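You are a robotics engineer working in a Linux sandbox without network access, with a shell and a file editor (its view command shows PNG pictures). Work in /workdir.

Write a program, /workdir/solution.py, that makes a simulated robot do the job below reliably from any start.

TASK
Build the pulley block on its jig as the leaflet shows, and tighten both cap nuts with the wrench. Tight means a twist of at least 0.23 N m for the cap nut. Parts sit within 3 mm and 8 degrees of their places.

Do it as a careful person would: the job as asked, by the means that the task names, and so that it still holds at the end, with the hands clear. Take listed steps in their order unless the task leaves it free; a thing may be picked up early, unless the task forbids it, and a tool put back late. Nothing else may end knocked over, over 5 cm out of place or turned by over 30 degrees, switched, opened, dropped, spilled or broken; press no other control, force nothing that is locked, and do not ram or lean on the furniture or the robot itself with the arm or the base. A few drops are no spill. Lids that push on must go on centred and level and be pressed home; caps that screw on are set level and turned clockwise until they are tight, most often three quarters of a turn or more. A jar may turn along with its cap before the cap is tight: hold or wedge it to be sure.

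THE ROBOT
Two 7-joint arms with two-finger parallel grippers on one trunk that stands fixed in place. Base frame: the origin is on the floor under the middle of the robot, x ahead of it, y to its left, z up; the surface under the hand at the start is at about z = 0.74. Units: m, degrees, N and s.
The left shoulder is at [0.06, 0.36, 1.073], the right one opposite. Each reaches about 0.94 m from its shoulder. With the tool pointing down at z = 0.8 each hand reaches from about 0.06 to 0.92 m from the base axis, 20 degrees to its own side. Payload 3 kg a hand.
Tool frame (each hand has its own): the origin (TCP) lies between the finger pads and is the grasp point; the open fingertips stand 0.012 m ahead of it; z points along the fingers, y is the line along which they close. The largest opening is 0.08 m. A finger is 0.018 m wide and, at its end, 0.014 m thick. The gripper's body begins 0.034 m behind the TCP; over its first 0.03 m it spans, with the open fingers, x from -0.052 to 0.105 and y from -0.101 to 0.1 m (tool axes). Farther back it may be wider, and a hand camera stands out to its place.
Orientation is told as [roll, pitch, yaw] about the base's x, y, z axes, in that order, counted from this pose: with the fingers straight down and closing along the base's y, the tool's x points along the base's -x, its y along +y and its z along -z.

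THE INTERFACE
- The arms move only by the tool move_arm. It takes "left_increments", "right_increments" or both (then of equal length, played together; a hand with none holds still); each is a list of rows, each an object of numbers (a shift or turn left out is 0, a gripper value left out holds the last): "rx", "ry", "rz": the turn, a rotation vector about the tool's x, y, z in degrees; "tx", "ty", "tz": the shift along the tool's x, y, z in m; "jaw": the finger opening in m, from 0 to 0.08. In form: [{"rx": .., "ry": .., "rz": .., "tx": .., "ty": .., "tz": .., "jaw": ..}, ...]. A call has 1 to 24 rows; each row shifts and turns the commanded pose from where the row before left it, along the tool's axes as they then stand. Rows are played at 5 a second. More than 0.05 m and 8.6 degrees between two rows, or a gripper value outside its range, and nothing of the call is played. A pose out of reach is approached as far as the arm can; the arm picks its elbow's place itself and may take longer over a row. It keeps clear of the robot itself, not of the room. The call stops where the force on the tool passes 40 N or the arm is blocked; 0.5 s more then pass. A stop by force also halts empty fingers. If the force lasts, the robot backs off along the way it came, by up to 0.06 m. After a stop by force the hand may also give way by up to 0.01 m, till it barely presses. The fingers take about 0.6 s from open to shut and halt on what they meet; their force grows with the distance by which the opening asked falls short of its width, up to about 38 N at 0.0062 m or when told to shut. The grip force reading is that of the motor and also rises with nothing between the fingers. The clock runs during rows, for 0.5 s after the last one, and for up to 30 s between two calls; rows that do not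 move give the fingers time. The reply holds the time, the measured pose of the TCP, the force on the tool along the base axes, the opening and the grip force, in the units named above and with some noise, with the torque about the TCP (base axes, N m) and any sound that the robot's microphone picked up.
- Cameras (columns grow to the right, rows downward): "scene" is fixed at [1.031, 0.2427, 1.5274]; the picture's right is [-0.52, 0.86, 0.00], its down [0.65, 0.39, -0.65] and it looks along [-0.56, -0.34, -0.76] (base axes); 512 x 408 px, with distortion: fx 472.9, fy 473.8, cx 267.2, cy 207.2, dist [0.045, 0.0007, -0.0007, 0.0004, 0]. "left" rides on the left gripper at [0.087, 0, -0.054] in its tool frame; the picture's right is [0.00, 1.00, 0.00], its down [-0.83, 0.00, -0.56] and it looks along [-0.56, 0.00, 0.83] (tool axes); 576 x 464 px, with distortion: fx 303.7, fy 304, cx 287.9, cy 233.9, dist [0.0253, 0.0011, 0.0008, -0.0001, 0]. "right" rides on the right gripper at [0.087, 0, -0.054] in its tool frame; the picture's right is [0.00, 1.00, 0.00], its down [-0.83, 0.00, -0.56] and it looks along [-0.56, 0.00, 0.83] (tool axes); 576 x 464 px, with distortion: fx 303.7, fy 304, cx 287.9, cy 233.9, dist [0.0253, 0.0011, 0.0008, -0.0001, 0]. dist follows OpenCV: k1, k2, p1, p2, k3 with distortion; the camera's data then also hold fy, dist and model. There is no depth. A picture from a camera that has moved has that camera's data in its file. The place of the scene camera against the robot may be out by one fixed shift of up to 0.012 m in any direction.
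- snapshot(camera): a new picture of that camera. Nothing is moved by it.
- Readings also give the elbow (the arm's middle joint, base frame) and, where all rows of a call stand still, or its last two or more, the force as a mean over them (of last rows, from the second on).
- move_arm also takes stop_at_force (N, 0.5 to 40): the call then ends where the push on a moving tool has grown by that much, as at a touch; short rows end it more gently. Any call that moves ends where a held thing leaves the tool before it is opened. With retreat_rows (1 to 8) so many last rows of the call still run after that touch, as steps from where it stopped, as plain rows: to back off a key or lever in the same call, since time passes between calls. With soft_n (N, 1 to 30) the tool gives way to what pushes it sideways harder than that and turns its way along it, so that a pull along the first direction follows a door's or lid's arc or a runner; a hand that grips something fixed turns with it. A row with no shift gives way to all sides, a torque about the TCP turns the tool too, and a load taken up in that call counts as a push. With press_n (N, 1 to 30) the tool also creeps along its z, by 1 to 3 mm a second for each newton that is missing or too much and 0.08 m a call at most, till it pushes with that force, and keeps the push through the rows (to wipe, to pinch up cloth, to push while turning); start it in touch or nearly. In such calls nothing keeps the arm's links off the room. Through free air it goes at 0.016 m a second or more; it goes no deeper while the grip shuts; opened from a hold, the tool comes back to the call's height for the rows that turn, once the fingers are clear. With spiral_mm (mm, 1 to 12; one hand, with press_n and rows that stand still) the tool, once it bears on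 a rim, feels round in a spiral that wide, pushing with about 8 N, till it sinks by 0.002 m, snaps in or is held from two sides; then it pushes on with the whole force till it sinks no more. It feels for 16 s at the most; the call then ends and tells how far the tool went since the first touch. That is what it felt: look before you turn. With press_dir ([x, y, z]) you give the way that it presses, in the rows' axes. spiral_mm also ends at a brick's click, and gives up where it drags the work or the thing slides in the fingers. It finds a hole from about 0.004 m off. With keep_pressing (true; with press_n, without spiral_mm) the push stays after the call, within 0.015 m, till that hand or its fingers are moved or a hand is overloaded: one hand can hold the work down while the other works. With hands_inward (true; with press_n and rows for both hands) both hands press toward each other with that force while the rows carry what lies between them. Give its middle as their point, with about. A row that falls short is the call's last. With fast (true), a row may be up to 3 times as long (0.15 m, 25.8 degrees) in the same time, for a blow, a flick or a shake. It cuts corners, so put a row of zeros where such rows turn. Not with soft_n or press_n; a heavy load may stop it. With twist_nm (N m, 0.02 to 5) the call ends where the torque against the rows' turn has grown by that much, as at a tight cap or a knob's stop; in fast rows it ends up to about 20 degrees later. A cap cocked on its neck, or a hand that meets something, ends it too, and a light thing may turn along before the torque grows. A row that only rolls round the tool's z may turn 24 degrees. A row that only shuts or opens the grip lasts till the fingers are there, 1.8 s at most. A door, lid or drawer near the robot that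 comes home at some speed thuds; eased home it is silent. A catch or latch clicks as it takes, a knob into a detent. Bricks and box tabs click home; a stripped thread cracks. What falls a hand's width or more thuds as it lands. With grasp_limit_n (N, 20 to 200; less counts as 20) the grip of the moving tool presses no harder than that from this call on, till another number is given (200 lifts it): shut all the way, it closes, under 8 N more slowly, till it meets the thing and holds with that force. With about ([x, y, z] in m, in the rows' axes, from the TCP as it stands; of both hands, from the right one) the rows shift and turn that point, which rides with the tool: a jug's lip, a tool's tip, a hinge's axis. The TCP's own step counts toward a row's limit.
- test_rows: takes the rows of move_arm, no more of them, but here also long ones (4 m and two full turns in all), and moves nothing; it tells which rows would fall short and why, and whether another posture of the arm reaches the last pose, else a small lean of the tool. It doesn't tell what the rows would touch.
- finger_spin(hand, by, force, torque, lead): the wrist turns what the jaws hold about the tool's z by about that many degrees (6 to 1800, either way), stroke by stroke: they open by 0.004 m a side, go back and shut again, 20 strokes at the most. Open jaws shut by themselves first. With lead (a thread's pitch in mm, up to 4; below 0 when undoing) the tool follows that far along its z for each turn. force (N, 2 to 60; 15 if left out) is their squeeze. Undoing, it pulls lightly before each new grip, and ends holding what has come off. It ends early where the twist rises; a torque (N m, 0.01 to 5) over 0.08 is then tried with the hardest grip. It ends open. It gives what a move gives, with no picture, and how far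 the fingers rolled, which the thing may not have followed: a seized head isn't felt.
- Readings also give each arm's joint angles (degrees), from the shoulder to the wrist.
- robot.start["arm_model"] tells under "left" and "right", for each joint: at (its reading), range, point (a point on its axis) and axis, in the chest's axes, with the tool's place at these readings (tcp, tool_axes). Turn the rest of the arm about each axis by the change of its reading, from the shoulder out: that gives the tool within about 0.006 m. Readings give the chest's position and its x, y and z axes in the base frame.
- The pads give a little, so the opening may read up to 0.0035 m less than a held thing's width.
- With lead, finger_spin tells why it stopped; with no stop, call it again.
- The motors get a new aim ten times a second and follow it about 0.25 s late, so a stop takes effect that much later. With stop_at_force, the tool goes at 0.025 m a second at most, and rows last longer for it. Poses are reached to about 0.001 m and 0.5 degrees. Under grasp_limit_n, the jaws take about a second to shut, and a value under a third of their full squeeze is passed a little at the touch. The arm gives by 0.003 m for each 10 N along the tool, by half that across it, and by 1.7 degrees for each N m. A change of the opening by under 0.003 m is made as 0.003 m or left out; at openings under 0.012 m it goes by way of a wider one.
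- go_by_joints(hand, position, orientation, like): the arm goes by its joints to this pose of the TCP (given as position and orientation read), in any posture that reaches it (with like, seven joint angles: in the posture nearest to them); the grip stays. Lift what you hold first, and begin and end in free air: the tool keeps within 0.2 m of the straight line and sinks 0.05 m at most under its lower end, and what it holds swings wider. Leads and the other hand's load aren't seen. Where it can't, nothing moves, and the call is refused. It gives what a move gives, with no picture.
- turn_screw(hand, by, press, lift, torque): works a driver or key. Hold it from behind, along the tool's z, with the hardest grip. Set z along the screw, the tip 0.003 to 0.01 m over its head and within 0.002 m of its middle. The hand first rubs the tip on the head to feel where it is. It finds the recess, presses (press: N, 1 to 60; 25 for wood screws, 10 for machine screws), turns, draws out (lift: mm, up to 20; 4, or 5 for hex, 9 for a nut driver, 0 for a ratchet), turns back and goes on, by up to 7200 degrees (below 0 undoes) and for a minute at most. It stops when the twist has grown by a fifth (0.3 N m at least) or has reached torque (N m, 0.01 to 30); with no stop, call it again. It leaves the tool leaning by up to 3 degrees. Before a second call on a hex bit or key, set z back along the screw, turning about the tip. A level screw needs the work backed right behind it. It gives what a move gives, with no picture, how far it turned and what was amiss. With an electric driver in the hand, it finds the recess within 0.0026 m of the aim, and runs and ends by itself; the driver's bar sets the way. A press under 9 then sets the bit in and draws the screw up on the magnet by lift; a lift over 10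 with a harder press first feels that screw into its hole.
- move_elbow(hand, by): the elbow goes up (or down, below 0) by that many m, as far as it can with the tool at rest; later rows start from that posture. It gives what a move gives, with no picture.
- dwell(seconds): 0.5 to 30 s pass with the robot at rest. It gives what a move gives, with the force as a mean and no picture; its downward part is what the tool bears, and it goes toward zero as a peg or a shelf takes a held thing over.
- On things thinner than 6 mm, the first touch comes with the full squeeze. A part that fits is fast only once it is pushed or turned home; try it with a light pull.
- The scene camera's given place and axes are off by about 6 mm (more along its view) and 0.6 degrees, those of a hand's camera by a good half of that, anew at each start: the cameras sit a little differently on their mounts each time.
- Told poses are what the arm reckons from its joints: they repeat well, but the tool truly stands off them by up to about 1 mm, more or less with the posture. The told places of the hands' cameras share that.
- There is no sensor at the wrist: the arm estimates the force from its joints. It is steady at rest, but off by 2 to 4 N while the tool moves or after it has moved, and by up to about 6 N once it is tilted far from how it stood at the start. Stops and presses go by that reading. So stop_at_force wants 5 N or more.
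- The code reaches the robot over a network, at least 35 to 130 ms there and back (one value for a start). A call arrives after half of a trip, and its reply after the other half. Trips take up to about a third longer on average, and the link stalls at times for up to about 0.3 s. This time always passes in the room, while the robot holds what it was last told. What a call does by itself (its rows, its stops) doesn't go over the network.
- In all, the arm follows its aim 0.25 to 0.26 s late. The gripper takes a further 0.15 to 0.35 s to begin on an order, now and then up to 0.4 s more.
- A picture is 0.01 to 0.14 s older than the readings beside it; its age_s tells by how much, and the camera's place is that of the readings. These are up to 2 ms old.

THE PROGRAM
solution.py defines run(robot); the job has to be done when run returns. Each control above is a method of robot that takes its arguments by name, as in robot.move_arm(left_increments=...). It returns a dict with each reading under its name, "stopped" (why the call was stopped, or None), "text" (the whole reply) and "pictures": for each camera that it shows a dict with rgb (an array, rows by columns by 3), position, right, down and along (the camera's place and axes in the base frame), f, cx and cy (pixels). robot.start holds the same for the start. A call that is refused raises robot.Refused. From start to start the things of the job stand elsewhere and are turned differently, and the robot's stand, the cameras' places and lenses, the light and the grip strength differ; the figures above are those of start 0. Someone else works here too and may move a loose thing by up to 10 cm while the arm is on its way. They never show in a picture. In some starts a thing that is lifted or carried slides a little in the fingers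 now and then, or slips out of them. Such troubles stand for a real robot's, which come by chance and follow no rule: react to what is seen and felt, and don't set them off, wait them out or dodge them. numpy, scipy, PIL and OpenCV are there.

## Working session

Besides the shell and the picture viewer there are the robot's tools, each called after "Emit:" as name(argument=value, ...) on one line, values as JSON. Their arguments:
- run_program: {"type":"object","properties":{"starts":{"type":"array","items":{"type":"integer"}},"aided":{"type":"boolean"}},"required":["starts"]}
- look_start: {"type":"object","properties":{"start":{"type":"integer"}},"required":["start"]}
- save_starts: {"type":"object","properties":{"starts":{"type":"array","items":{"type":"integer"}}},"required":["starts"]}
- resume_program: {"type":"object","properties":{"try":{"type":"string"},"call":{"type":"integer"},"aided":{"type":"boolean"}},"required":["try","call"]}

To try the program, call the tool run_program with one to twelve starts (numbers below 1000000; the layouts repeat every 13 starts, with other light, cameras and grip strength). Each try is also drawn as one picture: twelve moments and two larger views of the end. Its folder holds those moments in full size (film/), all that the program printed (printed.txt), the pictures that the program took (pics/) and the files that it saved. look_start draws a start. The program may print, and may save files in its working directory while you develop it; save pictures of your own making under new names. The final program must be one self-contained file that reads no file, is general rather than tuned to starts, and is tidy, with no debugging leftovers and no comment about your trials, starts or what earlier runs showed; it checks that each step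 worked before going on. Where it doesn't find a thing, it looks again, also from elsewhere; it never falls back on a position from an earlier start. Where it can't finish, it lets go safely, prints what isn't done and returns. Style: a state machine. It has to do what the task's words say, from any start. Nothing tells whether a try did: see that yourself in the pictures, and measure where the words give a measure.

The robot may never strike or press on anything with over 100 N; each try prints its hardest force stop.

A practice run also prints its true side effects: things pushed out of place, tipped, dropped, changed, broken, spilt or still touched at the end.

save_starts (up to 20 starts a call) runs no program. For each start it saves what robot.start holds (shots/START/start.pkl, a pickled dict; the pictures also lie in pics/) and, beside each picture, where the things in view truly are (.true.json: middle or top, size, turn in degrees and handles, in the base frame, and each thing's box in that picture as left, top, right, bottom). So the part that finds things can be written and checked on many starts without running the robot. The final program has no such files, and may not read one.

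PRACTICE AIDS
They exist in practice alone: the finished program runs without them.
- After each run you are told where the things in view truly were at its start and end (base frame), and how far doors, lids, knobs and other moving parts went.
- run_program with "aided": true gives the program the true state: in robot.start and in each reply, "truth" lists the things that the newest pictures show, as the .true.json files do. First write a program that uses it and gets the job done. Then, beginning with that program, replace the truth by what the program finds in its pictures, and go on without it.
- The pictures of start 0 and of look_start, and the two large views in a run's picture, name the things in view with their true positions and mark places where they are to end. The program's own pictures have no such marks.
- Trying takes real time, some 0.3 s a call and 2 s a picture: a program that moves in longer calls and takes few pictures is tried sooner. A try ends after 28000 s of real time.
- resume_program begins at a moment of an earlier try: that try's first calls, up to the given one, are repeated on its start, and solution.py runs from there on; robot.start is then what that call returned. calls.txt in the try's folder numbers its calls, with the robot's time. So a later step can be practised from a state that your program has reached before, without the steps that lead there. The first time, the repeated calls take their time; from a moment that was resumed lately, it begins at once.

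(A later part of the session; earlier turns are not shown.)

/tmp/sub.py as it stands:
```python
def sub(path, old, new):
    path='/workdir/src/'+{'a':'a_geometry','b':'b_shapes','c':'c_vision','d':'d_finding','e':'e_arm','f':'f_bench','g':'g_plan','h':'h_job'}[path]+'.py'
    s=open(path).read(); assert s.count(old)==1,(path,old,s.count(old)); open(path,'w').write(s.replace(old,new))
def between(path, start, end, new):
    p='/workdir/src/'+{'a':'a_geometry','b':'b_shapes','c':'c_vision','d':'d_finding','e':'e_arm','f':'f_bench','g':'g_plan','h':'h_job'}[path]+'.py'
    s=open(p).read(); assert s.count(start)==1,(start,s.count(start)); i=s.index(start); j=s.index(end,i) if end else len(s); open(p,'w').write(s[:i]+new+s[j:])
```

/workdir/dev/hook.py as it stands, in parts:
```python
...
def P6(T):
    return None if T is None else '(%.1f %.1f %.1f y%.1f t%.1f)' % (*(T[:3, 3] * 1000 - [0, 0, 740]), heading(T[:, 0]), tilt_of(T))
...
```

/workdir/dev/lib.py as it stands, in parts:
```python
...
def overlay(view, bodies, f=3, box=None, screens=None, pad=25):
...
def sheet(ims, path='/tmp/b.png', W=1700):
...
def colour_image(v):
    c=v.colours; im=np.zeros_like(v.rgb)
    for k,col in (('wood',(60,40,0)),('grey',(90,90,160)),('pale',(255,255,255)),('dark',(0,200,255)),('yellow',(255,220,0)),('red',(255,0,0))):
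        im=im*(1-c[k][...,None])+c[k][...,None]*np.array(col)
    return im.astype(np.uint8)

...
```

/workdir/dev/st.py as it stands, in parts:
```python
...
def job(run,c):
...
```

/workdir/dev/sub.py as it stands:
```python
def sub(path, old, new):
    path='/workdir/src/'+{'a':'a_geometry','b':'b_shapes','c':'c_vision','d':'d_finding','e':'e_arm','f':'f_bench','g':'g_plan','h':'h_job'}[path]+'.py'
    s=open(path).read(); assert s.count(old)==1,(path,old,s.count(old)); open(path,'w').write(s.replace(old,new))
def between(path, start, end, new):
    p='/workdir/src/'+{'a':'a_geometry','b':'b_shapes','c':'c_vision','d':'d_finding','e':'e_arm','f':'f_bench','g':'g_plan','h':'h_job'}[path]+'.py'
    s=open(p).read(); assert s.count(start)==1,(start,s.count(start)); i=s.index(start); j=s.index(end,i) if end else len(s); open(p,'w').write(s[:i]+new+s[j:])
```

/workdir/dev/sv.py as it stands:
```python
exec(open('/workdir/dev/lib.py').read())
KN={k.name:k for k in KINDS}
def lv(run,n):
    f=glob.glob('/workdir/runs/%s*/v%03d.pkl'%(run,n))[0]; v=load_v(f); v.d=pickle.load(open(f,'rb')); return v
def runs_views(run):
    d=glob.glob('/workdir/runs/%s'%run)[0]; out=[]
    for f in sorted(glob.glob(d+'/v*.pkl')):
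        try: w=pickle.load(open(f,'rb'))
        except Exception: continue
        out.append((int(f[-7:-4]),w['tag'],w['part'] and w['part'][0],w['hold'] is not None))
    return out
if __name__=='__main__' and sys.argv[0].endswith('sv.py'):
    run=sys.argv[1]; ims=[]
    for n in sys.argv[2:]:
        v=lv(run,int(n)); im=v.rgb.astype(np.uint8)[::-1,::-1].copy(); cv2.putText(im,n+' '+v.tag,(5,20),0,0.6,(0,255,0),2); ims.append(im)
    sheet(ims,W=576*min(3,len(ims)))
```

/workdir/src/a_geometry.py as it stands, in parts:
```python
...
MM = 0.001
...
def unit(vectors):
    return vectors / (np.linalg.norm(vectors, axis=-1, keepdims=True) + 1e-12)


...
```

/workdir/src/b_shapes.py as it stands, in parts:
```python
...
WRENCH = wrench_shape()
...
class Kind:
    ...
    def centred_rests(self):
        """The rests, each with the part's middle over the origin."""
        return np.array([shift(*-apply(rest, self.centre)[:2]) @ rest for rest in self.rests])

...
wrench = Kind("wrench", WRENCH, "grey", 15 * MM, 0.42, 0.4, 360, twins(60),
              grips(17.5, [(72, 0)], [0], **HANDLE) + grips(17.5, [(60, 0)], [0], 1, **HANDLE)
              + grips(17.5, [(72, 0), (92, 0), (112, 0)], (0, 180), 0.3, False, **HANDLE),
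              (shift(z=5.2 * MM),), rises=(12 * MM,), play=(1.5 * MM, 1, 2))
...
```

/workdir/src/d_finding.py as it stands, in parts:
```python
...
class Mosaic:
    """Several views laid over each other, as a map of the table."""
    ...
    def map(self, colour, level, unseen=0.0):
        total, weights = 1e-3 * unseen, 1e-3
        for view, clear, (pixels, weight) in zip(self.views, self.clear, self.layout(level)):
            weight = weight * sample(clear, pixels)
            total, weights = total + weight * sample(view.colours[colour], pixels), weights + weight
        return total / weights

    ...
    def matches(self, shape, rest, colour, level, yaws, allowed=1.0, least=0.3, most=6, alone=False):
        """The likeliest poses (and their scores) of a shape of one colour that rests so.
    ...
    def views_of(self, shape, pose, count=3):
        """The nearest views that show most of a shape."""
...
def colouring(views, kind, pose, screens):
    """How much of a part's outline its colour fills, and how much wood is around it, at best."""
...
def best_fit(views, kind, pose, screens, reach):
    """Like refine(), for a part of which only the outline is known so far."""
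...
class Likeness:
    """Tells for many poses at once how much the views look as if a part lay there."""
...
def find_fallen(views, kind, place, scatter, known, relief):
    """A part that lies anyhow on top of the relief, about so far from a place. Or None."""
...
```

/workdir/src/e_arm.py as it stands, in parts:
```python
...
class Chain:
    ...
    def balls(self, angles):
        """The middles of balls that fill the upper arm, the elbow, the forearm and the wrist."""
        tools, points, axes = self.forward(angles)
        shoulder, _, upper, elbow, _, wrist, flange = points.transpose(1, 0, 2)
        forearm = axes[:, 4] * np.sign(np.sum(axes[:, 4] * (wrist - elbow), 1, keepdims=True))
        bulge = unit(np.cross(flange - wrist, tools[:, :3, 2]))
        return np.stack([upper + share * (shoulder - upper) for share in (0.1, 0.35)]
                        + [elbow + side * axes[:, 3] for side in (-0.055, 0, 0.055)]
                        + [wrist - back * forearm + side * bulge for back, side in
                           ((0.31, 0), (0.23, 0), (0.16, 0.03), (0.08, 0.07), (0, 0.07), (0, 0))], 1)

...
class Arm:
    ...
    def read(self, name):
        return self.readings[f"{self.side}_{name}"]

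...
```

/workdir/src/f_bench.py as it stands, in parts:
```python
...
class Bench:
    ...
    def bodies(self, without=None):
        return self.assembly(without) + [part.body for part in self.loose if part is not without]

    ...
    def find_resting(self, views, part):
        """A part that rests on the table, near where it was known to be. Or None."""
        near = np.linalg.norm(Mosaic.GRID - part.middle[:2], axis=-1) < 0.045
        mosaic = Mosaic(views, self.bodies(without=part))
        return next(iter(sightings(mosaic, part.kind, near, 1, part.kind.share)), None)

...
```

View /tmp/b.png

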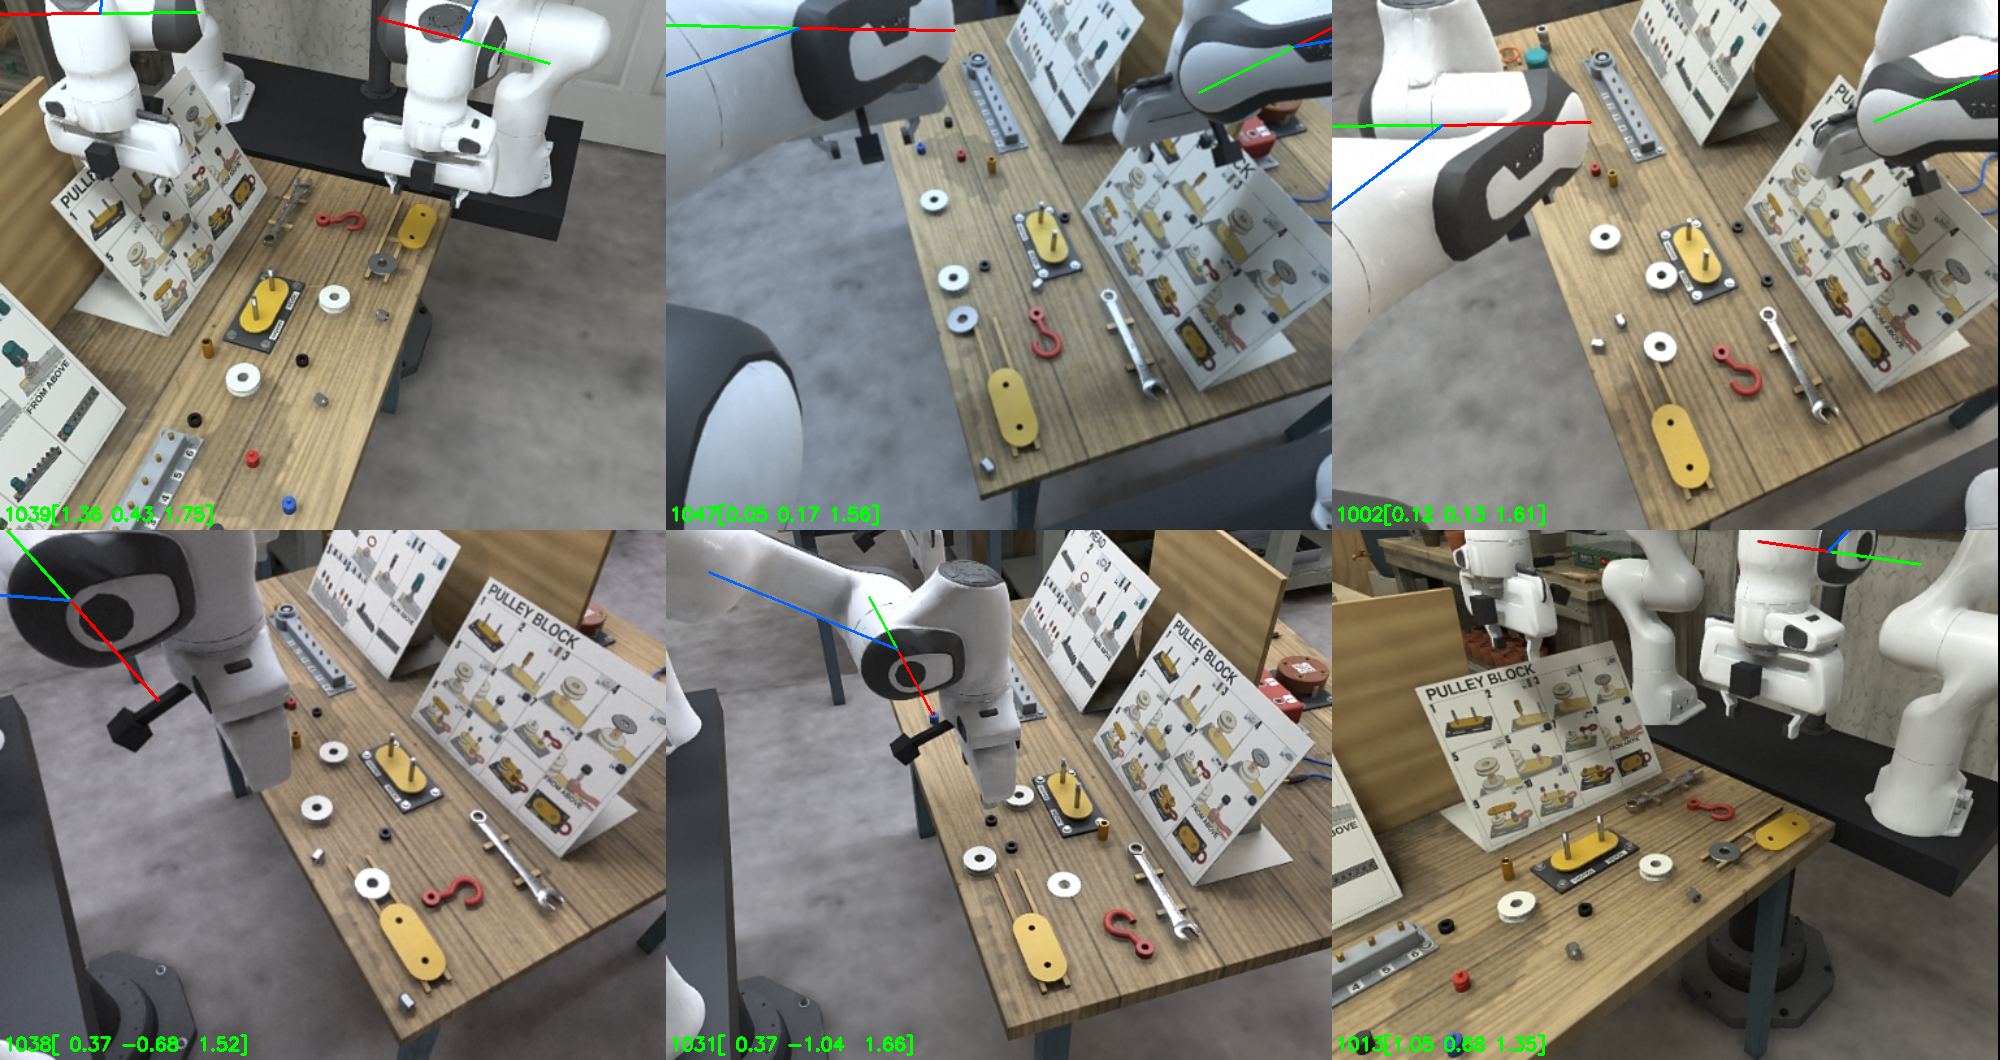

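```bash
cd /workdir && python - <<'E'
exec(open('/workdir/dev/sub.py').read())
sub('e','bulge = unit(np.cross(flange - wrist, tools[:, :3, 2]))','bulge = self.mirror * unit(np.cross(flange - wrist, tools[:, :3, 2]))')
E
cat > /tmp/t11.py <<'E'
exec(open('/workdir/dev/st.py').read())
j=job('029_start23',760); b=j.bench; part=[p for p in b.loose if p.kind is wrench][0]
_l=locate
def locate(*a,**k):
    r=_l(*a,**k)
    if not np.any(a[3]): print('   share',round(r[1],2),P6(r[0]))
    return r
_r=Likeness.rate
def rate(s,p,blur):
    r=_r(s,p,blur)
    if len(p)==2000 and blur==1: print('   score',r.max())
    return r
Likeness.rate=rate
ims=[]
for vs in ((235,236,237),(250,251,252)):
    V=[lv('029_start23',n) for n in vs]; print(b.find_fallen(V,part,5*MM)); r=b.find_resting(V,part); print('resting',r and P6(r.pose))
V=[lv('029_start23',n) for n in (235,236,237)]
ims=[overlay(v,[part.body],1,box=(0,0,576,464)) for v in V]+[colour_image(v)[::-1,::-1] for v in V]
V=[lv('029_start23',n) for n in range(238,246)]; m=Mosaic(V,b.bodies(without=part))
ims+=[np.uint8(np.dstack([m.map(c,.015)]*3)*255).transpose(1,0,2)[::-1,::-1][:464,:576] for c in ('grey','wood')]
for seed,score in m.matches(WRENCH,wrench.centred_rests[0],'grey',.015,np.arange(0,360,3),1.0,0.1,3,True):
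    views=m.views_of(WRENCH,seed); pose,share=best_fit(views,wrench,seed,m.screens,.009); print(P6(seed),score,P6(pose),share,colouring(views,wrench,pose,m.screens))
sheet(ims,W=1728)
E
python /tmp/t11.py
```

```text
   score 0.2681064289952514
   share 0.43 (709.3 95.3 4.7 y24.2 t4.8)
None
resting (709.5 94.7 5.5 y24.3 t0.2)
   score 0.23974121082281144
   share 0.38 (709.0 95.7 7.1 y23.8 t16.8)
None
resting (709.5 94.6 5.5 y24.2 t0.3)
(710.5 95.4 5.2 y24.0 t0.0) 0.6065991520881653 (709.7 94.7 5.7 y24.1 t1.0) 0.4887839119885738 [0.556 1.   ]
(847.5 -263.1 5.2 y108.0 t0.0) 0.551457405090332 (846.3 -275.2 16.5 y102.1 t0.7) 0.3565703939363279 [0.7837 0.3693]
(1069.4 261.4 5.2 y129.0 t0.0) 0.5040358901023865 (1072.0 279.5 5.2 y134.0 t0.3) 0.08474681271241113 [0.9654 0.2019]
```

View /tmp/b.png

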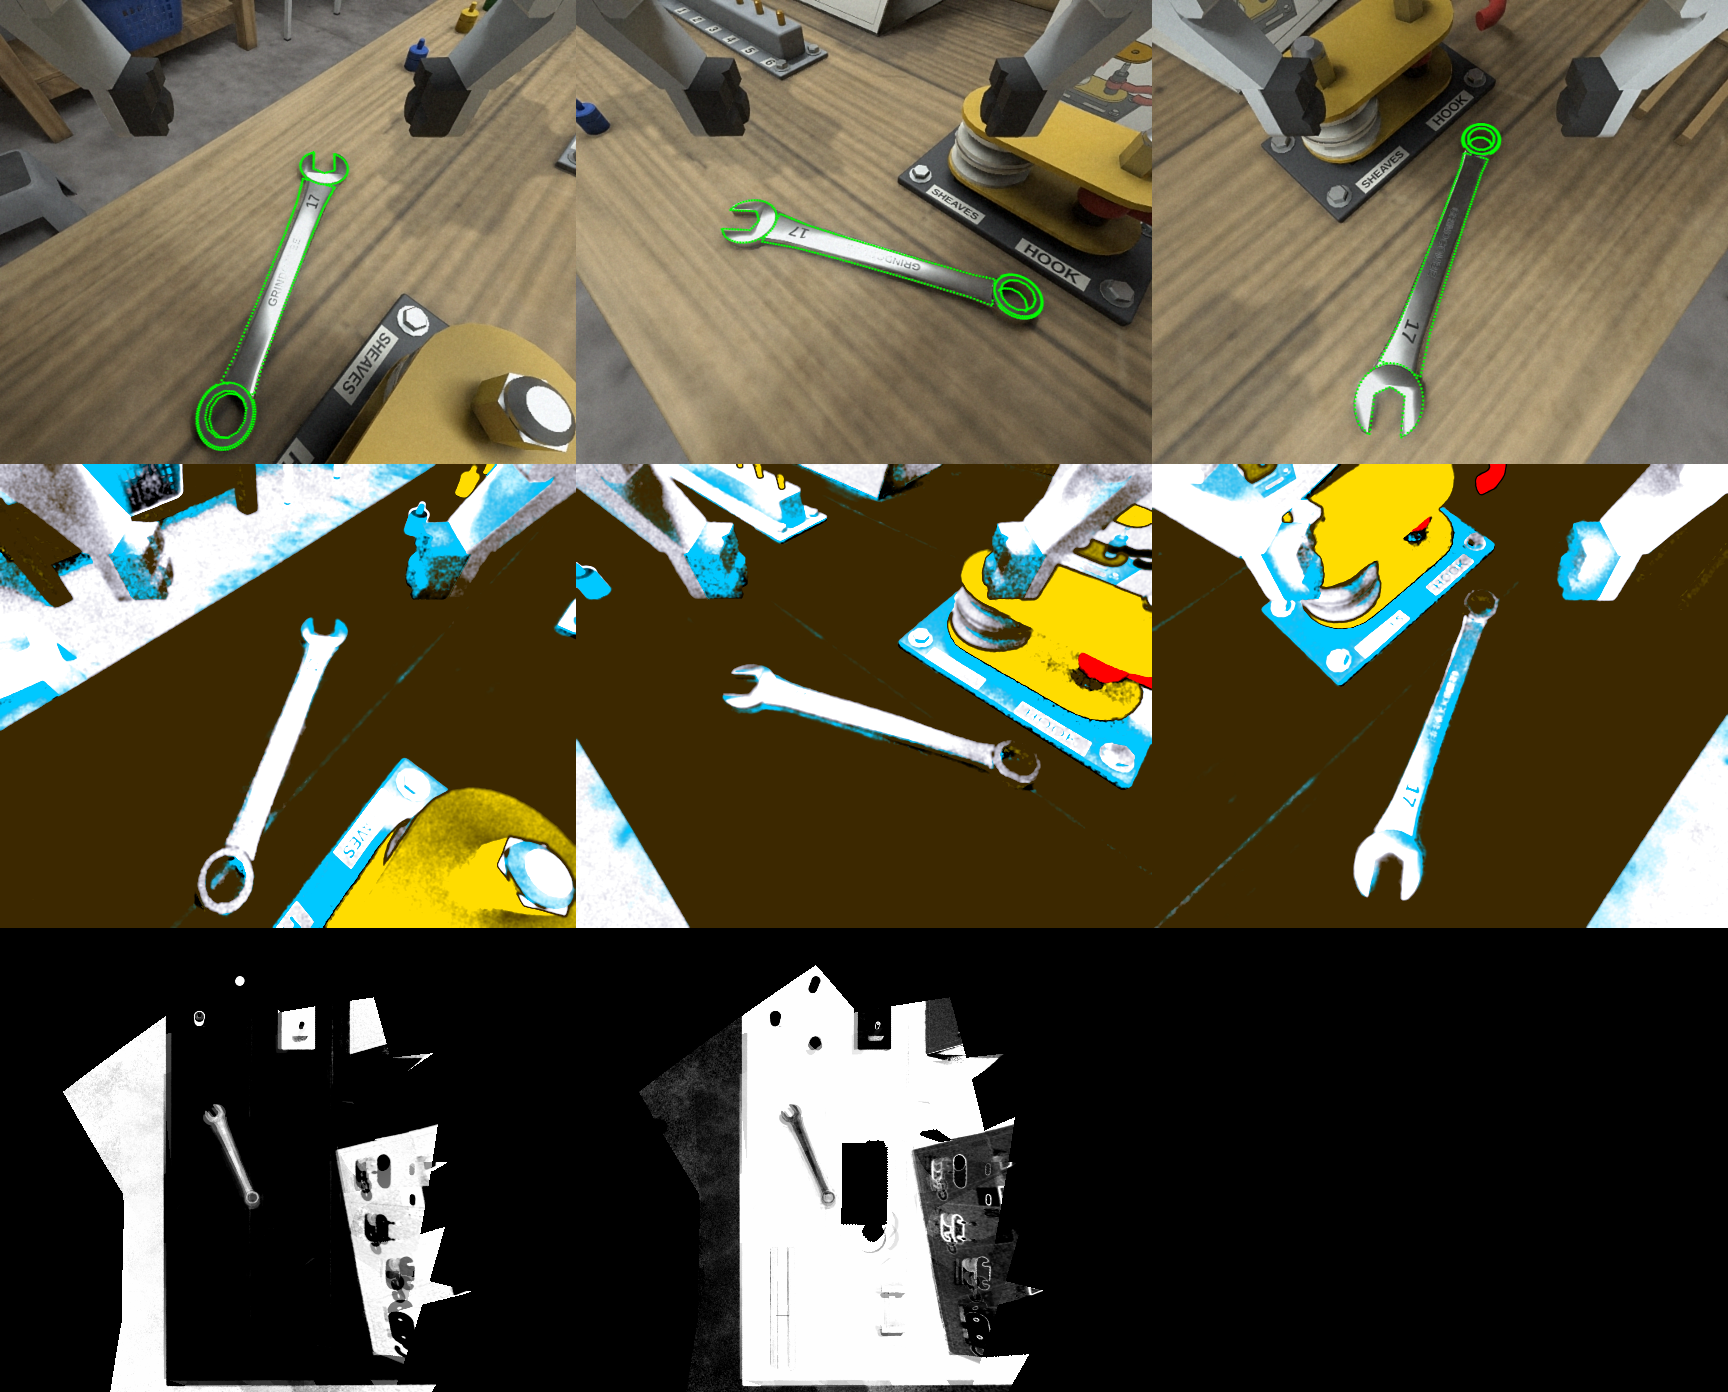

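```bash
cd /workdir && wc -l src/*.py && cat src/h_job.py
```

```text
   290 src/a_geometry.py
   205 src/b_shapes.py
   234 src/c_vision.py
   430 src/d_finding.py
   232 src/e_arm.py
   122 src/f_bench.py
   199 src/g_plan.py
   580 src/h_job.py
  2292 total


# ---------------------------------------------------------------------------
# The job, as a state machine
# ---------------------------------------------------------------------------

class State(Enum):
    PREPARE = auto()    # find the jig, and how the cameras sit on the hands
    SURVEY = auto()     # map the table and find the parts
    SEARCH = auto()     # look for a part that has fallen
    CHOOSE = auto()     # decide which part comes next
    PLAN = auto()       # decide how to take it
    INSPECT = auto()    # look at it closely
    DRAG = auto()       # draw it out of a place where it cannot be gripped
    PICK = auto()
    CARRY = auto()      # decide where it can go with the grip as it is
    STAGE = auto()      # lay it on bare wood, to take it anew
    MOUNT = auto()      # put it on its stud
    CHECK = auto()      # see that it sits there
    SPIN = auto()       # run a nut down with the fingers
    FIT = auto()        # put the wrench on a nut
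    TIGHTEN = auto()
    LIFT_OFF = auto()   # take the wrench off the nut
    PUT_BACK = auto()   # lay the wrench where it was
    RECOVER = auto()    # get clear after a move that was hindered
    FINISH = auto()


@dataclass(frozen=True)
class Step:
    text: str
    kind: Kind
    state: State        # what is done once the part is in the hand
    stud: int = 0       # -1: the stud for the sheaves, 1: the one for the hook, 0: both
    height: float = 0   # of the part's underside above the table


STEPS = (
    Step("the sleeve on its stud", sleeve, State.MOUNT, -1, 23.5 * MM),
    Step("the first sheave on the sleeve", sheave, State.MOUNT, -1, 23.5 * MM),
    Step("the disc on the sleeve", disc, State.MOUNT, -1, 40.5 * MM),
    Step("the second sheave on the sleeve", sheave, State.MOUNT, -1, 43.5 * MM),
    Step("the first collar on its stud", collar, State.MOUNT, 1, 23.5 * MM),
    Step("the hook on its stud", hook, State.MOUNT, 1, 35.5 * MM),
    Step("the second collar on its stud", collar, State.MOUNT, 1, 48.5 * MM),
    Step("the cheek plate on both studs", plate, State.MOUNT, 0, 61 * MM),
    Step("a cap nut over the sheaves", nut, State.MOUNT, -1, 64.5 * MM),
    Step("a cap nut over the hook", nut, State.MOUNT, 1, 64.5 * MM),
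    Step("tightening the nut over the hook", wrench, State.FIT, 1, 72.5 * MM),
    Step("tightening the nut over the sheaves", wrench, State.FIT, -1, 72.5 * MM),
    Step("the wrench back in its place", wrench, State.PUT_BACK))

THREAD = 9 * MM         # a nut that is not yet screwed on stands this much over its seat
SLEEVE_GUIDES = 52 * MM     # a part that is let go below this height slides down to its seat
TORQUE = 0.7            # N m: well over what is asked, as the reading is coarse
SWING = 48              # degrees: the longest stroke of the wrench
MOST_TRIES = {State.CHOOSE: 40, State.PLAN: 40, State.CARRY: 40, State.FIT: 24, State.LIFT_OFF: 40,
              State.INSPECT: 14, State.TIGHTEN: 10}     # within one step; 8 for the other states
SURVEY_SPOTS = [(x, -0.02) for x in (0.3, 0.12, -0.06, -0.24)] + [(x, -0.19) for x in (-0.24, -0.06, 0.12, 0.3)]


def rocking(start, end, reach, angle, rows=20):
    """Small poses that go from one height to another, swaying to all sides and turning to and fro.

    The wrench's ring has hardly any play: moved straight, it catches on a nut and jams there.
    """
    return [shift(z=height) @ turn(z=30 * (row // 2)) @ shift(reach * (-1) ** row)
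            @ turn(z=angle * np.sin(0.9 * row) - 30 * (row // 2))
            for row, height in enumerate(np.linspace(start, end, rows))] + [shift(z=end)]


class Job:
    def __init__(self, robot):
        self.robot = robot
        self.troubles = Hindered, robot.Refused, ValueError, cv2.error
        readings = dict(robot.start)
        self.arms = [Arm(robot, side, readings) for side in ("left", "right")]
        self.arm = self.bench = None    # the arm that is at work; the other one waits at home
        self.steps, self.tries = list(STEPS), Counter()
        self.part = self.way = None     # the part that is dealt with, and how it is taken
        self.end = None                 # how it is set down
        self.hold = None                # the tool's pose in that part's frame, while it is held
        self.inspected = self.clearing = self.tight = False
        self.surveys = 0
        self.hindered = None            # the state that could not go on
        self.handled = []               # the parts that a hand has been at, where they were last
        self.dismissed = []             # the places of false sightings
        self.failed = []                # the tool's poses in which this step did not work
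        self.nuts, self.wrench_home = {}, None

    def run(self, state=State.PREPARE):
        while state is not State.FINISH:
            self.tries[state] += 1
            if self.tries[state] > MOST_TRIES.get(state, 8):
                break
            try:
                state = getattr(self, state.name.lower())()
            except self.troubles as trouble:
                print(f"{self.steps[0].text}: {trouble}")
                self.hindered, state = state, State.RECOVER
        self.finish()

    # -- helpers --------------------------------------------------------------

    def use(self, arm):
        if self.arm not in (None, arm):
            self.arm.travel(self.arm.home, self.bench.relief())
        self.arm = arm
        if arm.jig is not None:
            self.bench.move_jig(arm.jig)

    def travel(self, goal, jaw=None):
        load = (np.zeros((0, 3)) if self.hold is None
                else apply(inverse(self.hold), self.part.kind.shape.hull))
        self.arm.travel(goal, self.bench.relief(), load, jaw)

    def look_at(self, point, distance, yaw, pitch, arms=None, jaw=WIDE_OPEN):
        """A view of a point from whichever of the arms gets it best; None if none gets one."""
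        relief = self.bench.relief()
        options = [(*viewpoint(arm, point, distance, relief, yaw, pitch), arm) for arm in arms or self.arms]
        tool, cost, arm = min(options, key=lambda entry: entry[1] + 2 * (entry[2] is not self.arm))
        if not np.isfinite(cost):
            return None
        self.use(arm)
        self.travel(tool, jaw)
        return arm.look()

    def look_around(self, point, distance, yaws, arms=None):
        views = list(filter(None, (self.look_at(point, distance, yaw, 10, arms) for yaw in yaws)))
        if not views:
            raise Hindered("neither hand gets a view of the part")
        return views

    def missing(self):
        """One kind for each part that is still needed and not known to lie anywhere."""
        due = Counter([step.kind for step in self.steps if step.state is State.MOUNT] + [wrench])
        return list((due - Counter(part.kind for part in self.bench.loose)).elements())

    def lost_part(self):
        """Of the kinds that are missing, the part that a hand was at last. Or None."""
        return next((part for part in reversed(self.handled) if part.kind in self.missing()), None)

    def lose(self):
        """Forgets where the part is, and tells how to look for it."""
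        part, self.part = self.part, None
        self.bench.remove(part)
        near_jig = part is self.lost_part() and apart(part.pose, self.bench.jig) < 0.12
        return State.SEARCH if near_jig else State.SURVEY

    def mistrust(self, tool):
        """The cost of a pose for being like those that did not work."""
        return 3 * sum(is_near(tool, other, 8 * MM, 18) for other in self.failed)

    def seat(self, step):
        return self.bench.jig @ shift(step.stud * STUD_SPAN, 0, step.height)

    def target(self, step):
        if step.state is State.PUT_BACK:
            home = self.part.pose if self.wrench_home is None else self.wrench_home
            return Target(np.array([home @ turn(x=roll) for roll in ROLLS]), 3 * MM)
        if step.state is State.FIT:
            ring = shift(*self.seat(step)[:3, 3]) @ turn(z=heading(self.nuts[step.stud].pose[:, 0]))
            return Target(ring @ wrench.twins, 0.5 * MM, True, SWING, WRENCH.hull[WRENCH.hull[:, 0] > 0.025])
        if step.kind is nut:
            return Target(shift(z=THREAD) @ self.seat(step) @ nut.twins, MM, True)
        return Target(self.seat(step) @ step.kind.twins, max(SLEEVE_GUIDES - step.height, 4 * MM), True)

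    def targets(self, step):
        """Where the part of this step is to go, one place after the other."""
        return [self.target(step) for step in (self.steps if step.kind is wrench else [step])]

    def last_step(self, kind):
        """The last of the steps that mount this kind, and the bench as it will be before it."""
        index = max(k for k, step in enumerate(self.steps) if step.kind is kind)
        return self.steps[index], self.bench.with_mounted(
            [Part(step.kind, self.seat(step)) for step in self.steps[:index]])

    def is_hemmed_in(self, part):
        """Whether the block, as it grows, would make a part hard to take."""
        if part.kind is wrench or apart(part.pose, self.bench.jig) > 0.16:
            return False
        now, later = (min((way.cost for way in picks(self.arms, part, bench, False)), default=np.inf)
                      for bench in (self.bench, self.last_step(part.kind)[1]))
        return later > now + 1

    def hover(self, tool, opening):
        """How far above this pose the hand is well clear of the part."""
        top = apply(self.part.pose, self.part.kind.shape.hull)[:, 2].max()
        return max(top + 12 * MM - apply(tool, hand_points(opening))[:, 2].min(), 0)

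    def is_holding(self):
        return -self.way.grip.give < self.arm.opening - self.way.grip.width < 2.5 * MM

    def see_hold(self, screens=(), view=None, finder=find_in_hand):
        """Finds how the part lies in the fingers. Returns how far it has moved in them."""
        kind, before = self.part.kind, self.hold
        if not self.is_holding():
            raise Hindered(f"the {kind.name} has left the fingers")
        hold, share = finder(view or self.arm.look(), kind, before, screens)
        if share < 0.25:
            self.way.firm = False
            return np.inf
        self.hold = hold
        return np.linalg.norm(apply(inverse(hold), kind.shape.hull)
                              - apply(inverse(before), kind.shape.hull), axis=1).max()

    def placings(self, target):
        return placings(self.arm, self.hold, self.way.grip, target, self.bench.relief())

    def layings(self, bench):
        """The ways to lay the held part on bare wood, from as low as the hand gets."""
        ends = self.placings(Target(bench.free_poses(self.part.kind, self.arms), 30 * MM))
        lowest = min((end.lift for end in ends), default=0)
        return [end for end in ends if end.lift < max(lowest + 3 * MM, 10 * MM)]

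    def let_go(self):
        self.part.pose = self.arm.tool @ inverse(self.hold)
        self.hold = None
        self.arm.set_jaw(self.way.grip.opening)
        self.arm.rise(25 * MM)

    def lay_down(self, pose):
        self.travel(shift(z=15 * MM) @ pose @ self.hold)
        self.see_hold()
        self.arm.settle(shift(z=15 * MM) @ pose @ self.hold)
        self.arm.feel((pose @ self.hold)[2, 3] - 1.5 * MM)
        self.let_go()
        self.part.pose, self.part.fallen, self.inspected = pose, False, False
        self.bench.loose.append(self.part)

    def step_done(self):
        self.steps.pop(0)
        self.tries.clear()
        self.failed.clear()
        return State.FINISH if not self.steps else State.CHOOSE if self.hold is None else State.CARRY

    # -- states ---------------------------------------------------------------

    def prepare(self):
        for arm in self.arms:
            raised = shift(z=arm.home[2, 3] - arm.tool[2, 3]) @ arm.tool
            arm.follow(paced([arm.tool, raised]))
            arm.follow(paced(arm.route(arm.home)))
        self.arm = None
        picture = self.robot.snapshot(camera="scene")["pictures"]["scene"]
        views = [View(picture, told_camera(picture))]
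        jig = find_jig(views) if self.tries[State.PREPARE] % 2 else None
        if jig is None:
            for arm in self.arms:
                arm.follow(paced(arm.route(shift(0.25, -0.6 * arm.home[1, 3]) @ arm.home @ turn(y=-20))))
                views.append(arm.look())
                arm.follow(paced(arm.route(arm.home)))
            jig = find_jig(views[1:])
        if jig is None:
            return State.PREPARE
        leaflet = find_leaflet(Mosaic(views, [(JIG, jig)]), jig)
        self.bench = Bench(jig, jig @ shift(y=0.1) if leaflet is None else leaflet)
        for arm in self.arms:
            views = [self.look_at(apply(self.bench.jig, 0.03 * UP), 0.19, yaw, 0, [arm], jaw)
                     for yaw, jaw in ((-45, 0.08), (5, 0.055), (55, 0.035), (105, 0.08))]
            if all(views):
                mount, jig, share = calibrate(views, self.bench.jig)
                if share > 0.6:
                    arm.mount, arm.jig, arm.wood = mount, jig, wood_hue(views)
                    self.use(arm)
        if all(arm.jig is not None for arm in self.arms):
            return State.SURVEY
        if self.tries[State.PREPARE] < 3:
            return State.PREPARE
        self.arms = [arm for arm in self.arms if arm.jig is not None]
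        return State.SURVEY if self.arms else State.FINISH

    def survey(self):
        yaw, offset = ((10, 0), (80, 0.06), (-45, -0.06))[self.surveys % 3]
        self.surveys += 1
        views = [self.look_at(apply(self.bench.jig, [x + offset, y, 0]), 0.27, yaw, 15)
                 for x, y in SURVEY_SPOTS]
        allowed = np.min([arm.chain.stretch(Mosaic.GRID) for arm in self.arms], axis=0) < 0.97
        for place in self.dismissed:
            allowed &= np.linalg.norm(Mosaic.GRID - place[:2], axis=-1) > 0.012
        self.bench.loose = [part for part in self.bench.loose if part.fallen]
        self.bench.update(list(filter(None, views)), self.missing(), allowed)
        return State.SEARCH if self.lost_part() and self.tries[State.SEARCH] < 5 else State.CHOOSE

    def search(self):
        lost, step = self.lost_part(), self.steps[0]
        aside = CHANCE.normal(0, 0.04, 2) * (self.tries[State.SEARCH] > 1)
        guess = Part(lost.kind, shift(*aside, TABLE + 0.03 - lost.middle[2]) @ lost.pose)
        views = self.look_around(guess.middle, 0.19 + 0.5 * lost.kind.reach, (-60, 10, 80, 150))
        part = self.bench.find_fallen(views, guess, 0.06)
        if part is None:
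            return State.SURVEY
        self.part = part
        if part.kind is step.kind and step.state is State.MOUNT:
            seat = max(self.target(step).poses, key=lambda seat: np.sum((seat * part.pose)[:3, :3]))
            if np.linalg.norm(Part(part.kind, seat).middle - part.middle) < 3 * MM:
                return self.leave_on(seat)
        self.bench.loose.append(part)
        return State.CHOOSE

    def choose(self):
        self.part = None
        parts = sorted((part for part in self.bench.loose if part.kind is self.steps[0].kind),
                       key=lambda part: apart(part.pose, self.bench.jig))
        if not parts:
            self.dismissed.clear()
            return State.SURVEY
        hemmed_in = [part for part in self.bench.loose
                     if self.steps[0] is STEPS[0] and self.tries[State.PICK] < 4 and self.is_hemmed_in(part)]
        self.part, self.clearing, self.inspected = (hemmed_in + parts)[0], bool(hemmed_in), False
        return State.PLAN

    def plan(self):
        part, targets = self.part, self.targets(self.steps[0])

        def ranked(firm):
            ways = picks(self.arms, part, self.bench, firm)
            for way in ways:
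                way.cost += 0.7 * (way.arm is not self.arm) + self.mistrust(way.tool)
            return sorted(ways, key=lambda way: way.cost)

        direct = not self.clearing and direct_pick(ranked(targets[0].firm), part, targets,
                                                   self.bench.relief(without=part))
        self.way = direct or next(iter(ranked(False)), None)
        if not self.inspected:
            return State.INSPECT
        return State.PICK if self.way else State.DRAG

    def inspect(self):
        part, bench = self.part, self.bench
        views = self.look_around(part.middle, 0.14 + 0.6 * part.kind.reach, (-60, 30, 120),
                                 self.way and [self.way.arm])
        found = bench.find_fallen(views, part, 5 * MM) if part.fallen else bench.find_resting(views, part)
        if found is None:
            self.dismissed.append(part.middle)
            return self.lose()
        part.pose, self.inspected = found.pose, True
        bench.update_around(part, views)
        if self.steps[0].state is State.PUT_BACK and is_near(part.pose, self.wrench_home, 0.025, 15):
            return self.step_done()
        return State.PLAN

    def drag(self):
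        part = self.part
        plan = best_drag(self.arms, part, self.bench)
        if plan is None:
            return self.lose()
        arm, tool, way = plan
        self.use(arm)
        self.handled.append(part)
        self.travel(shift(z=self.hover(tool, 0.0)) @ tool, 0.0)
        arm.feel(tool[2, 3] - 3 * MM)
        part.pose = shift(*way) @ part.pose
        arm.slide(shift(*way) @ arm.tool, 5 * MM, press_n=TOUCH_N, press_dir=list(-arm.tool[2, :3]))
        arm.rise(30 * MM)
        return self.lose()

    def pick(self):
        part, kind, way, arm = self.part, self.part.kind, self.way, self.way.arm
        self.use(arm)
        self.handled.append(part)
        hover = self.hover(way.tool, way.grip.opening)
        self.travel(shift(z=hover) @ way.tool, way.grip.opening)
        pose, share = refine([arm.look()], kind, part.pose, self.bench.bodies(without=part), 3 * MM, 3)
        if share < 0.75 * kind.share or apart(pose, part.pose) > 4 * MM:
            self.failed.append(way.tool)
            return State.INSPECT
        arm.settle(shift(z=hover) @ way.tool)
        if arm.feel(way.tool[2, 3] - 0.5 * MM, 4 * MM) > 5 * MM:
            raise Hindered(f"the hand met something on its way down to the {kind.name}")
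        arm.set_jaw(0)
        hold = inverse(part.pose) @ arm.tool
        offset = apply(inverse(arm.tool), (part.pose @ way.grip.frame)[:3, 3])[1]
        on_nut = kind is wrench and any(apart(part.pose, other.pose) < 4 * MM for other in self.nuts.values())
        if not (self.is_holding() and (on_nut or arm.rise(12 * MM, pace=4 * MM, stop_at_force=15))):
            raise Hindered(f"the {kind.name} did not come up")
        self.hold = hold @ shift(y=offset)
        self.bench.remove(part)
        if kind is wrench and self.wrench_home is None:
            self.wrench_home = part.pose
        self.see_hold()
        return State.LIFT_OFF if on_nut else State.CARRY

    def carry(self):
        target = self.target(self.steps[0])
        slipped = np.linalg.norm(step_between(self.way.tool, self.part.pose @ self.hold)[3:])
        firm = self.way.firm and slipped < 14 and camera_gap(self.arm, self.part.kind, self.hold) > 0.026
        ends = not self.clearing and (firm or not target.firm) and self.placings(target)
        if not ends:
            return State.STAGE
        self.end = min(ends, key=lambda end: end.cost + self.mistrust(end.pose @ self.hold))
        return self.steps[0].state

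    def stage(self):
        step, bench = self.last_step(self.part.kind) if self.clearing else (self.steps[0], self.bench)
        ends = self.layings(bench)
        if not ends:
            return State.STAGE
        self.lay_down(stopover(ends, self.arms, self.part, self.targets(step), bench))
        return State.CHOOSE if self.clearing else State.PLAN

    def mount(self):
        arm, seat = self.arm, self.end.pose
        over = shift(z=TABLE + STUD_TOP + 5 * MM - seat[2, 3]) @ seat
        self.travel(over @ self.hold)
        if self.see_hold() > 3 * MM:
            return State.CARRY
        arm.settle(over @ self.hold)
        height = (seat @ self.hold)[2, 3] + self.end.lift + (0 if self.part.kind is nut else 1.5 * MM)
        if arm.feel(height) > 3 * MM:
            arm.play([{}] * 3, press_n=8, spiral_mm=3, press_dir=list(-arm.tool[2, :3]))
            arm.feel(height)
        if arm.tool[2, 3] - height > 3 * MM or self.see_hold(self.bench.assembly()) > 3 * MM:
            arm.rise((over @ self.hold)[2, 3] - arm.tool[2, 3] + 5 * MM)
            return State.STAGE if self.tries[State.MOUNT] % 3 == 0 else State.CARRY
        self.let_go()
        return self.leave_on(seat)

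    def leave_on(self, seat):
        self.part.pose = seat
        self.bench.mounted.append(self.part)
        return State.CHECK

    def see_on_stud(self, seat):
        """Looks at the part that was mounted last. False if it doesn't show on its stud."""
        part, views = self.part, []
        for yaw in (0, 110, -70):
            views += filter(None, [self.look_at(apply(seat, part.kind.centre), 0.14 + 0.5 * part.kind.reach,
                                                yaw, 0)])
            if len(views) >= 2:
                pose, share = find_on_stud(views, part.kind, seat, self.bench.assembly(without=part))
                if share > 0.6 * part.kind.share:
                    part.pose = pose
                    return True
        return False

    def check(self):
        part, seat = self.part, self.part.pose
        seen = self.see_on_stud(seat)
        miss = step_between(seat, part.pose)
        if seen and abs(miss[2]) < 3 * MM and (part.kind is not hook or abs(miss[5]) < 4):
            return State.SPIN if part.kind is nut else self.step_done()
        if not seen:
            return self.lose()
        self.bench.remove(part)
        self.bench.loose.append(part)
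        self.inspected = part.fallen = True
        return State.PLAN

    def spin(self):
        part, seat = self.part, self.seat(self.steps[0])
        tools = shift(*seat[:2, 3], part.pose[2, 3] + 14.5 * MM) @ twins(15) @ DOWN
        relief = self.bench.relief()
        costs = np.array([awkwardness(arm, tools, relief, 0.04) + (arm is not self.arm)
                          + abs(arm.chain.wrist_roll(tools) + 45) / 200 for arm in self.arms])
        which, yaw = np.unravel_index(costs.argmin(), costs.shape)
        self.use(self.arms[which])
        arm, tool = self.arm, tools[yaw]
        tool[:2, 3] = self.seat(self.steps[0])[:2, 3]
        self.travel(shift(z=25 * MM) @ tool, 0.03)
        arm.settle(shift(z=25 * MM) @ tool)
        arm.feel(tool[2, 3])
        stops = 0
        for _ in range(9):
            stopped = arm.call("finger_spin", hand=arm.side, by=1200, force=15, torque=0.07, lead=1.5)
            stops = stops + 1 if stopped and arm.readings["fingers rolled"] < 45 else 0
            if stops == 2:
                break
        arm.rise(30 * MM)
        seat = self.seat(self.steps[0])
        if not self.see_on_stud(seat):
            return self.lose()
        if part.pose[2, 3] - seat[2, 3] > 2.5 * MM:
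            return State.SPIN
        part.pose = shift(*seat[:3, 3]) @ turn(z=heading(part.pose[:, 0]))
        self.nuts[self.steps[0].stud] = part
        return self.step_done()

    def ring_height(self):
        """How far the wrench's ring is seen above its place on the nut; inf if it is not over it."""
        seen = np.isfinite(self.see_hold(self.bench.assembly(), finder=find_pivoted))
        miss = (self.arm.tool @ inverse(self.hold) - self.seat(self.steps[0]))[:3, 3]
        return miss[2] if seen and np.linalg.norm(miss[:2]) < 2 * MM else np.inf

    def fit(self):
        arm, part, ring = self.arm, self.nuts[self.steps[0].stud], self.end.pose
        self.travel(shift(z=22 * MM) @ ring @ self.hold)
        view = arm.look()
        if self.see_hold(view=view) > 3 * MM:
            return State.CARRY
        pose = find_through_ring(view, part.pose, view.tool @ inverse(self.hold))
        miss = wrap(heading(pose[:, 0]) - heading(ring[:, 0]), 60)
        part.pose = part.pose @ turn(z=wrap(heading(pose[:, 0]) - heading(part.pose[:, 0])))
        if abs(miss) > 6:
            return State.CARRY
        ring = shift(*pose[:2, 3], ring[2, 3]) @ turn(z=heading(ring[:, 0]) + miss)
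        arm.settle(shift(z=15 * MM) @ ring @ self.hold)
        for start, end, reach, deep_enough in ((12.8, 8.8, 0.9, 12), (8, 0.5, 0.3, 4)):
            arm.follow([ring @ sway @ self.hold for sway in rocking(start * MM, end * MM, reach * MM, 2)])
            if self.ring_height() > deep_enough * MM:
                return State.LIFT_OFF
        return State.TIGHTEN

    def tighten(self):
        arm, part = self.arm, self.nuts[self.steps[0].stud]
        axis = shift(*(arm.tool @ inverse(self.hold))[:3, 3])

        def twist():
            lever = arm.tool[:3, 3] - axis[:3, 3]
            return arm.read("ft_torque")[2] + np.cross(lever, arm.read("wrist_force"))[2]

        def swing(angle):
            return arm.slide(axis @ turn(z=angle) @ inverse(axis) @ arm.tool)

        start, first, twists = heading(arm.tool[:, 1]), twist(), [0.0]
        while min(twists[-2:]) < TORQUE and wrap(start - heading(arm.tool[:, 1])) < self.end.swing - 1 and swing(-3):
            twists.append(twist() - first)
        self.tight = min(twists[-2:]) >= TORQUE and self.ring_height() < 5 * MM
        part.pose = part.pose @ turn(z=wrap(heading(arm.tool[:, 1]) - start))
        swing(2 + 2 * np.clip(twists[-1], 0, 1.5))
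        return State.LIFT_OFF

    def lift_off(self):
        arm = self.arm
        pose = arm.tool @ inverse(self.hold)
        ring = shift(*pose[:3, 3]) @ turn(z=heading(pose[:, 0]))
        arm.follow([ring @ sway @ self.hold for sway in rocking(0, 6 * MM, 0.5 * MM, 1.5)])
        if self.ring_height() < 15 * MM:
            return State.LIFT_OFF
        arm.rise(12 * MM, pace=4 * MM)
        self.see_hold()
        tight, self.tight = self.tight, False
        return self.step_done() if tight else State.CARRY

    def put_back(self):
        self.lay_down(self.end.pose)
        return State.INSPECT

    def recover(self):
        if self.arm is None:
            return State.PREPARE
        if self.hold is not None and self.is_holding():
            self.failed += [self.end.pose @ self.hold] if self.end else []
            self.arm.rise(20 * MM)
            return State.CARRY
        if self.hold is not None:
            self.part.pose, self.hold = self.arm.tool @ inverse(self.hold), None
        self.arm.set_jaw(self.arm.opening + 9 * MM)
        self.arm.rise(40 * MM)
        if self.hindered is State.PICK:
            self.failed.append(self.way.tool)
        if self.hindered in (State.PREPARE, State.CHECK, State.SPIN):
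            return self.hindered
        return self.lose() if self.part else State.SURVEY

    def set_aside(self):
        """Lays what is still held on bare wood."""
        for end in self.layings(self.bench)[:1]:
            self.lay_down(end.pose)

    def go_home(self):
        if self.hold is not None:
            self.let_go()
        self.travel(self.arm.home)

    def finish(self):
        for action, is_due in ((self.set_aside, self.hold is not None), (self.go_home, self.arm)):
            try:
                if is_due:
                    action()
            except self.troubles as trouble:
                print(f"While leaving off: {trouble}")
        for step in self.steps:
            print(f"Not done: {step.text}")
        if not self.steps:
            print("The pulley block is built and both nuts are tight.")


def run(robot):
    Job(robot).run()
```

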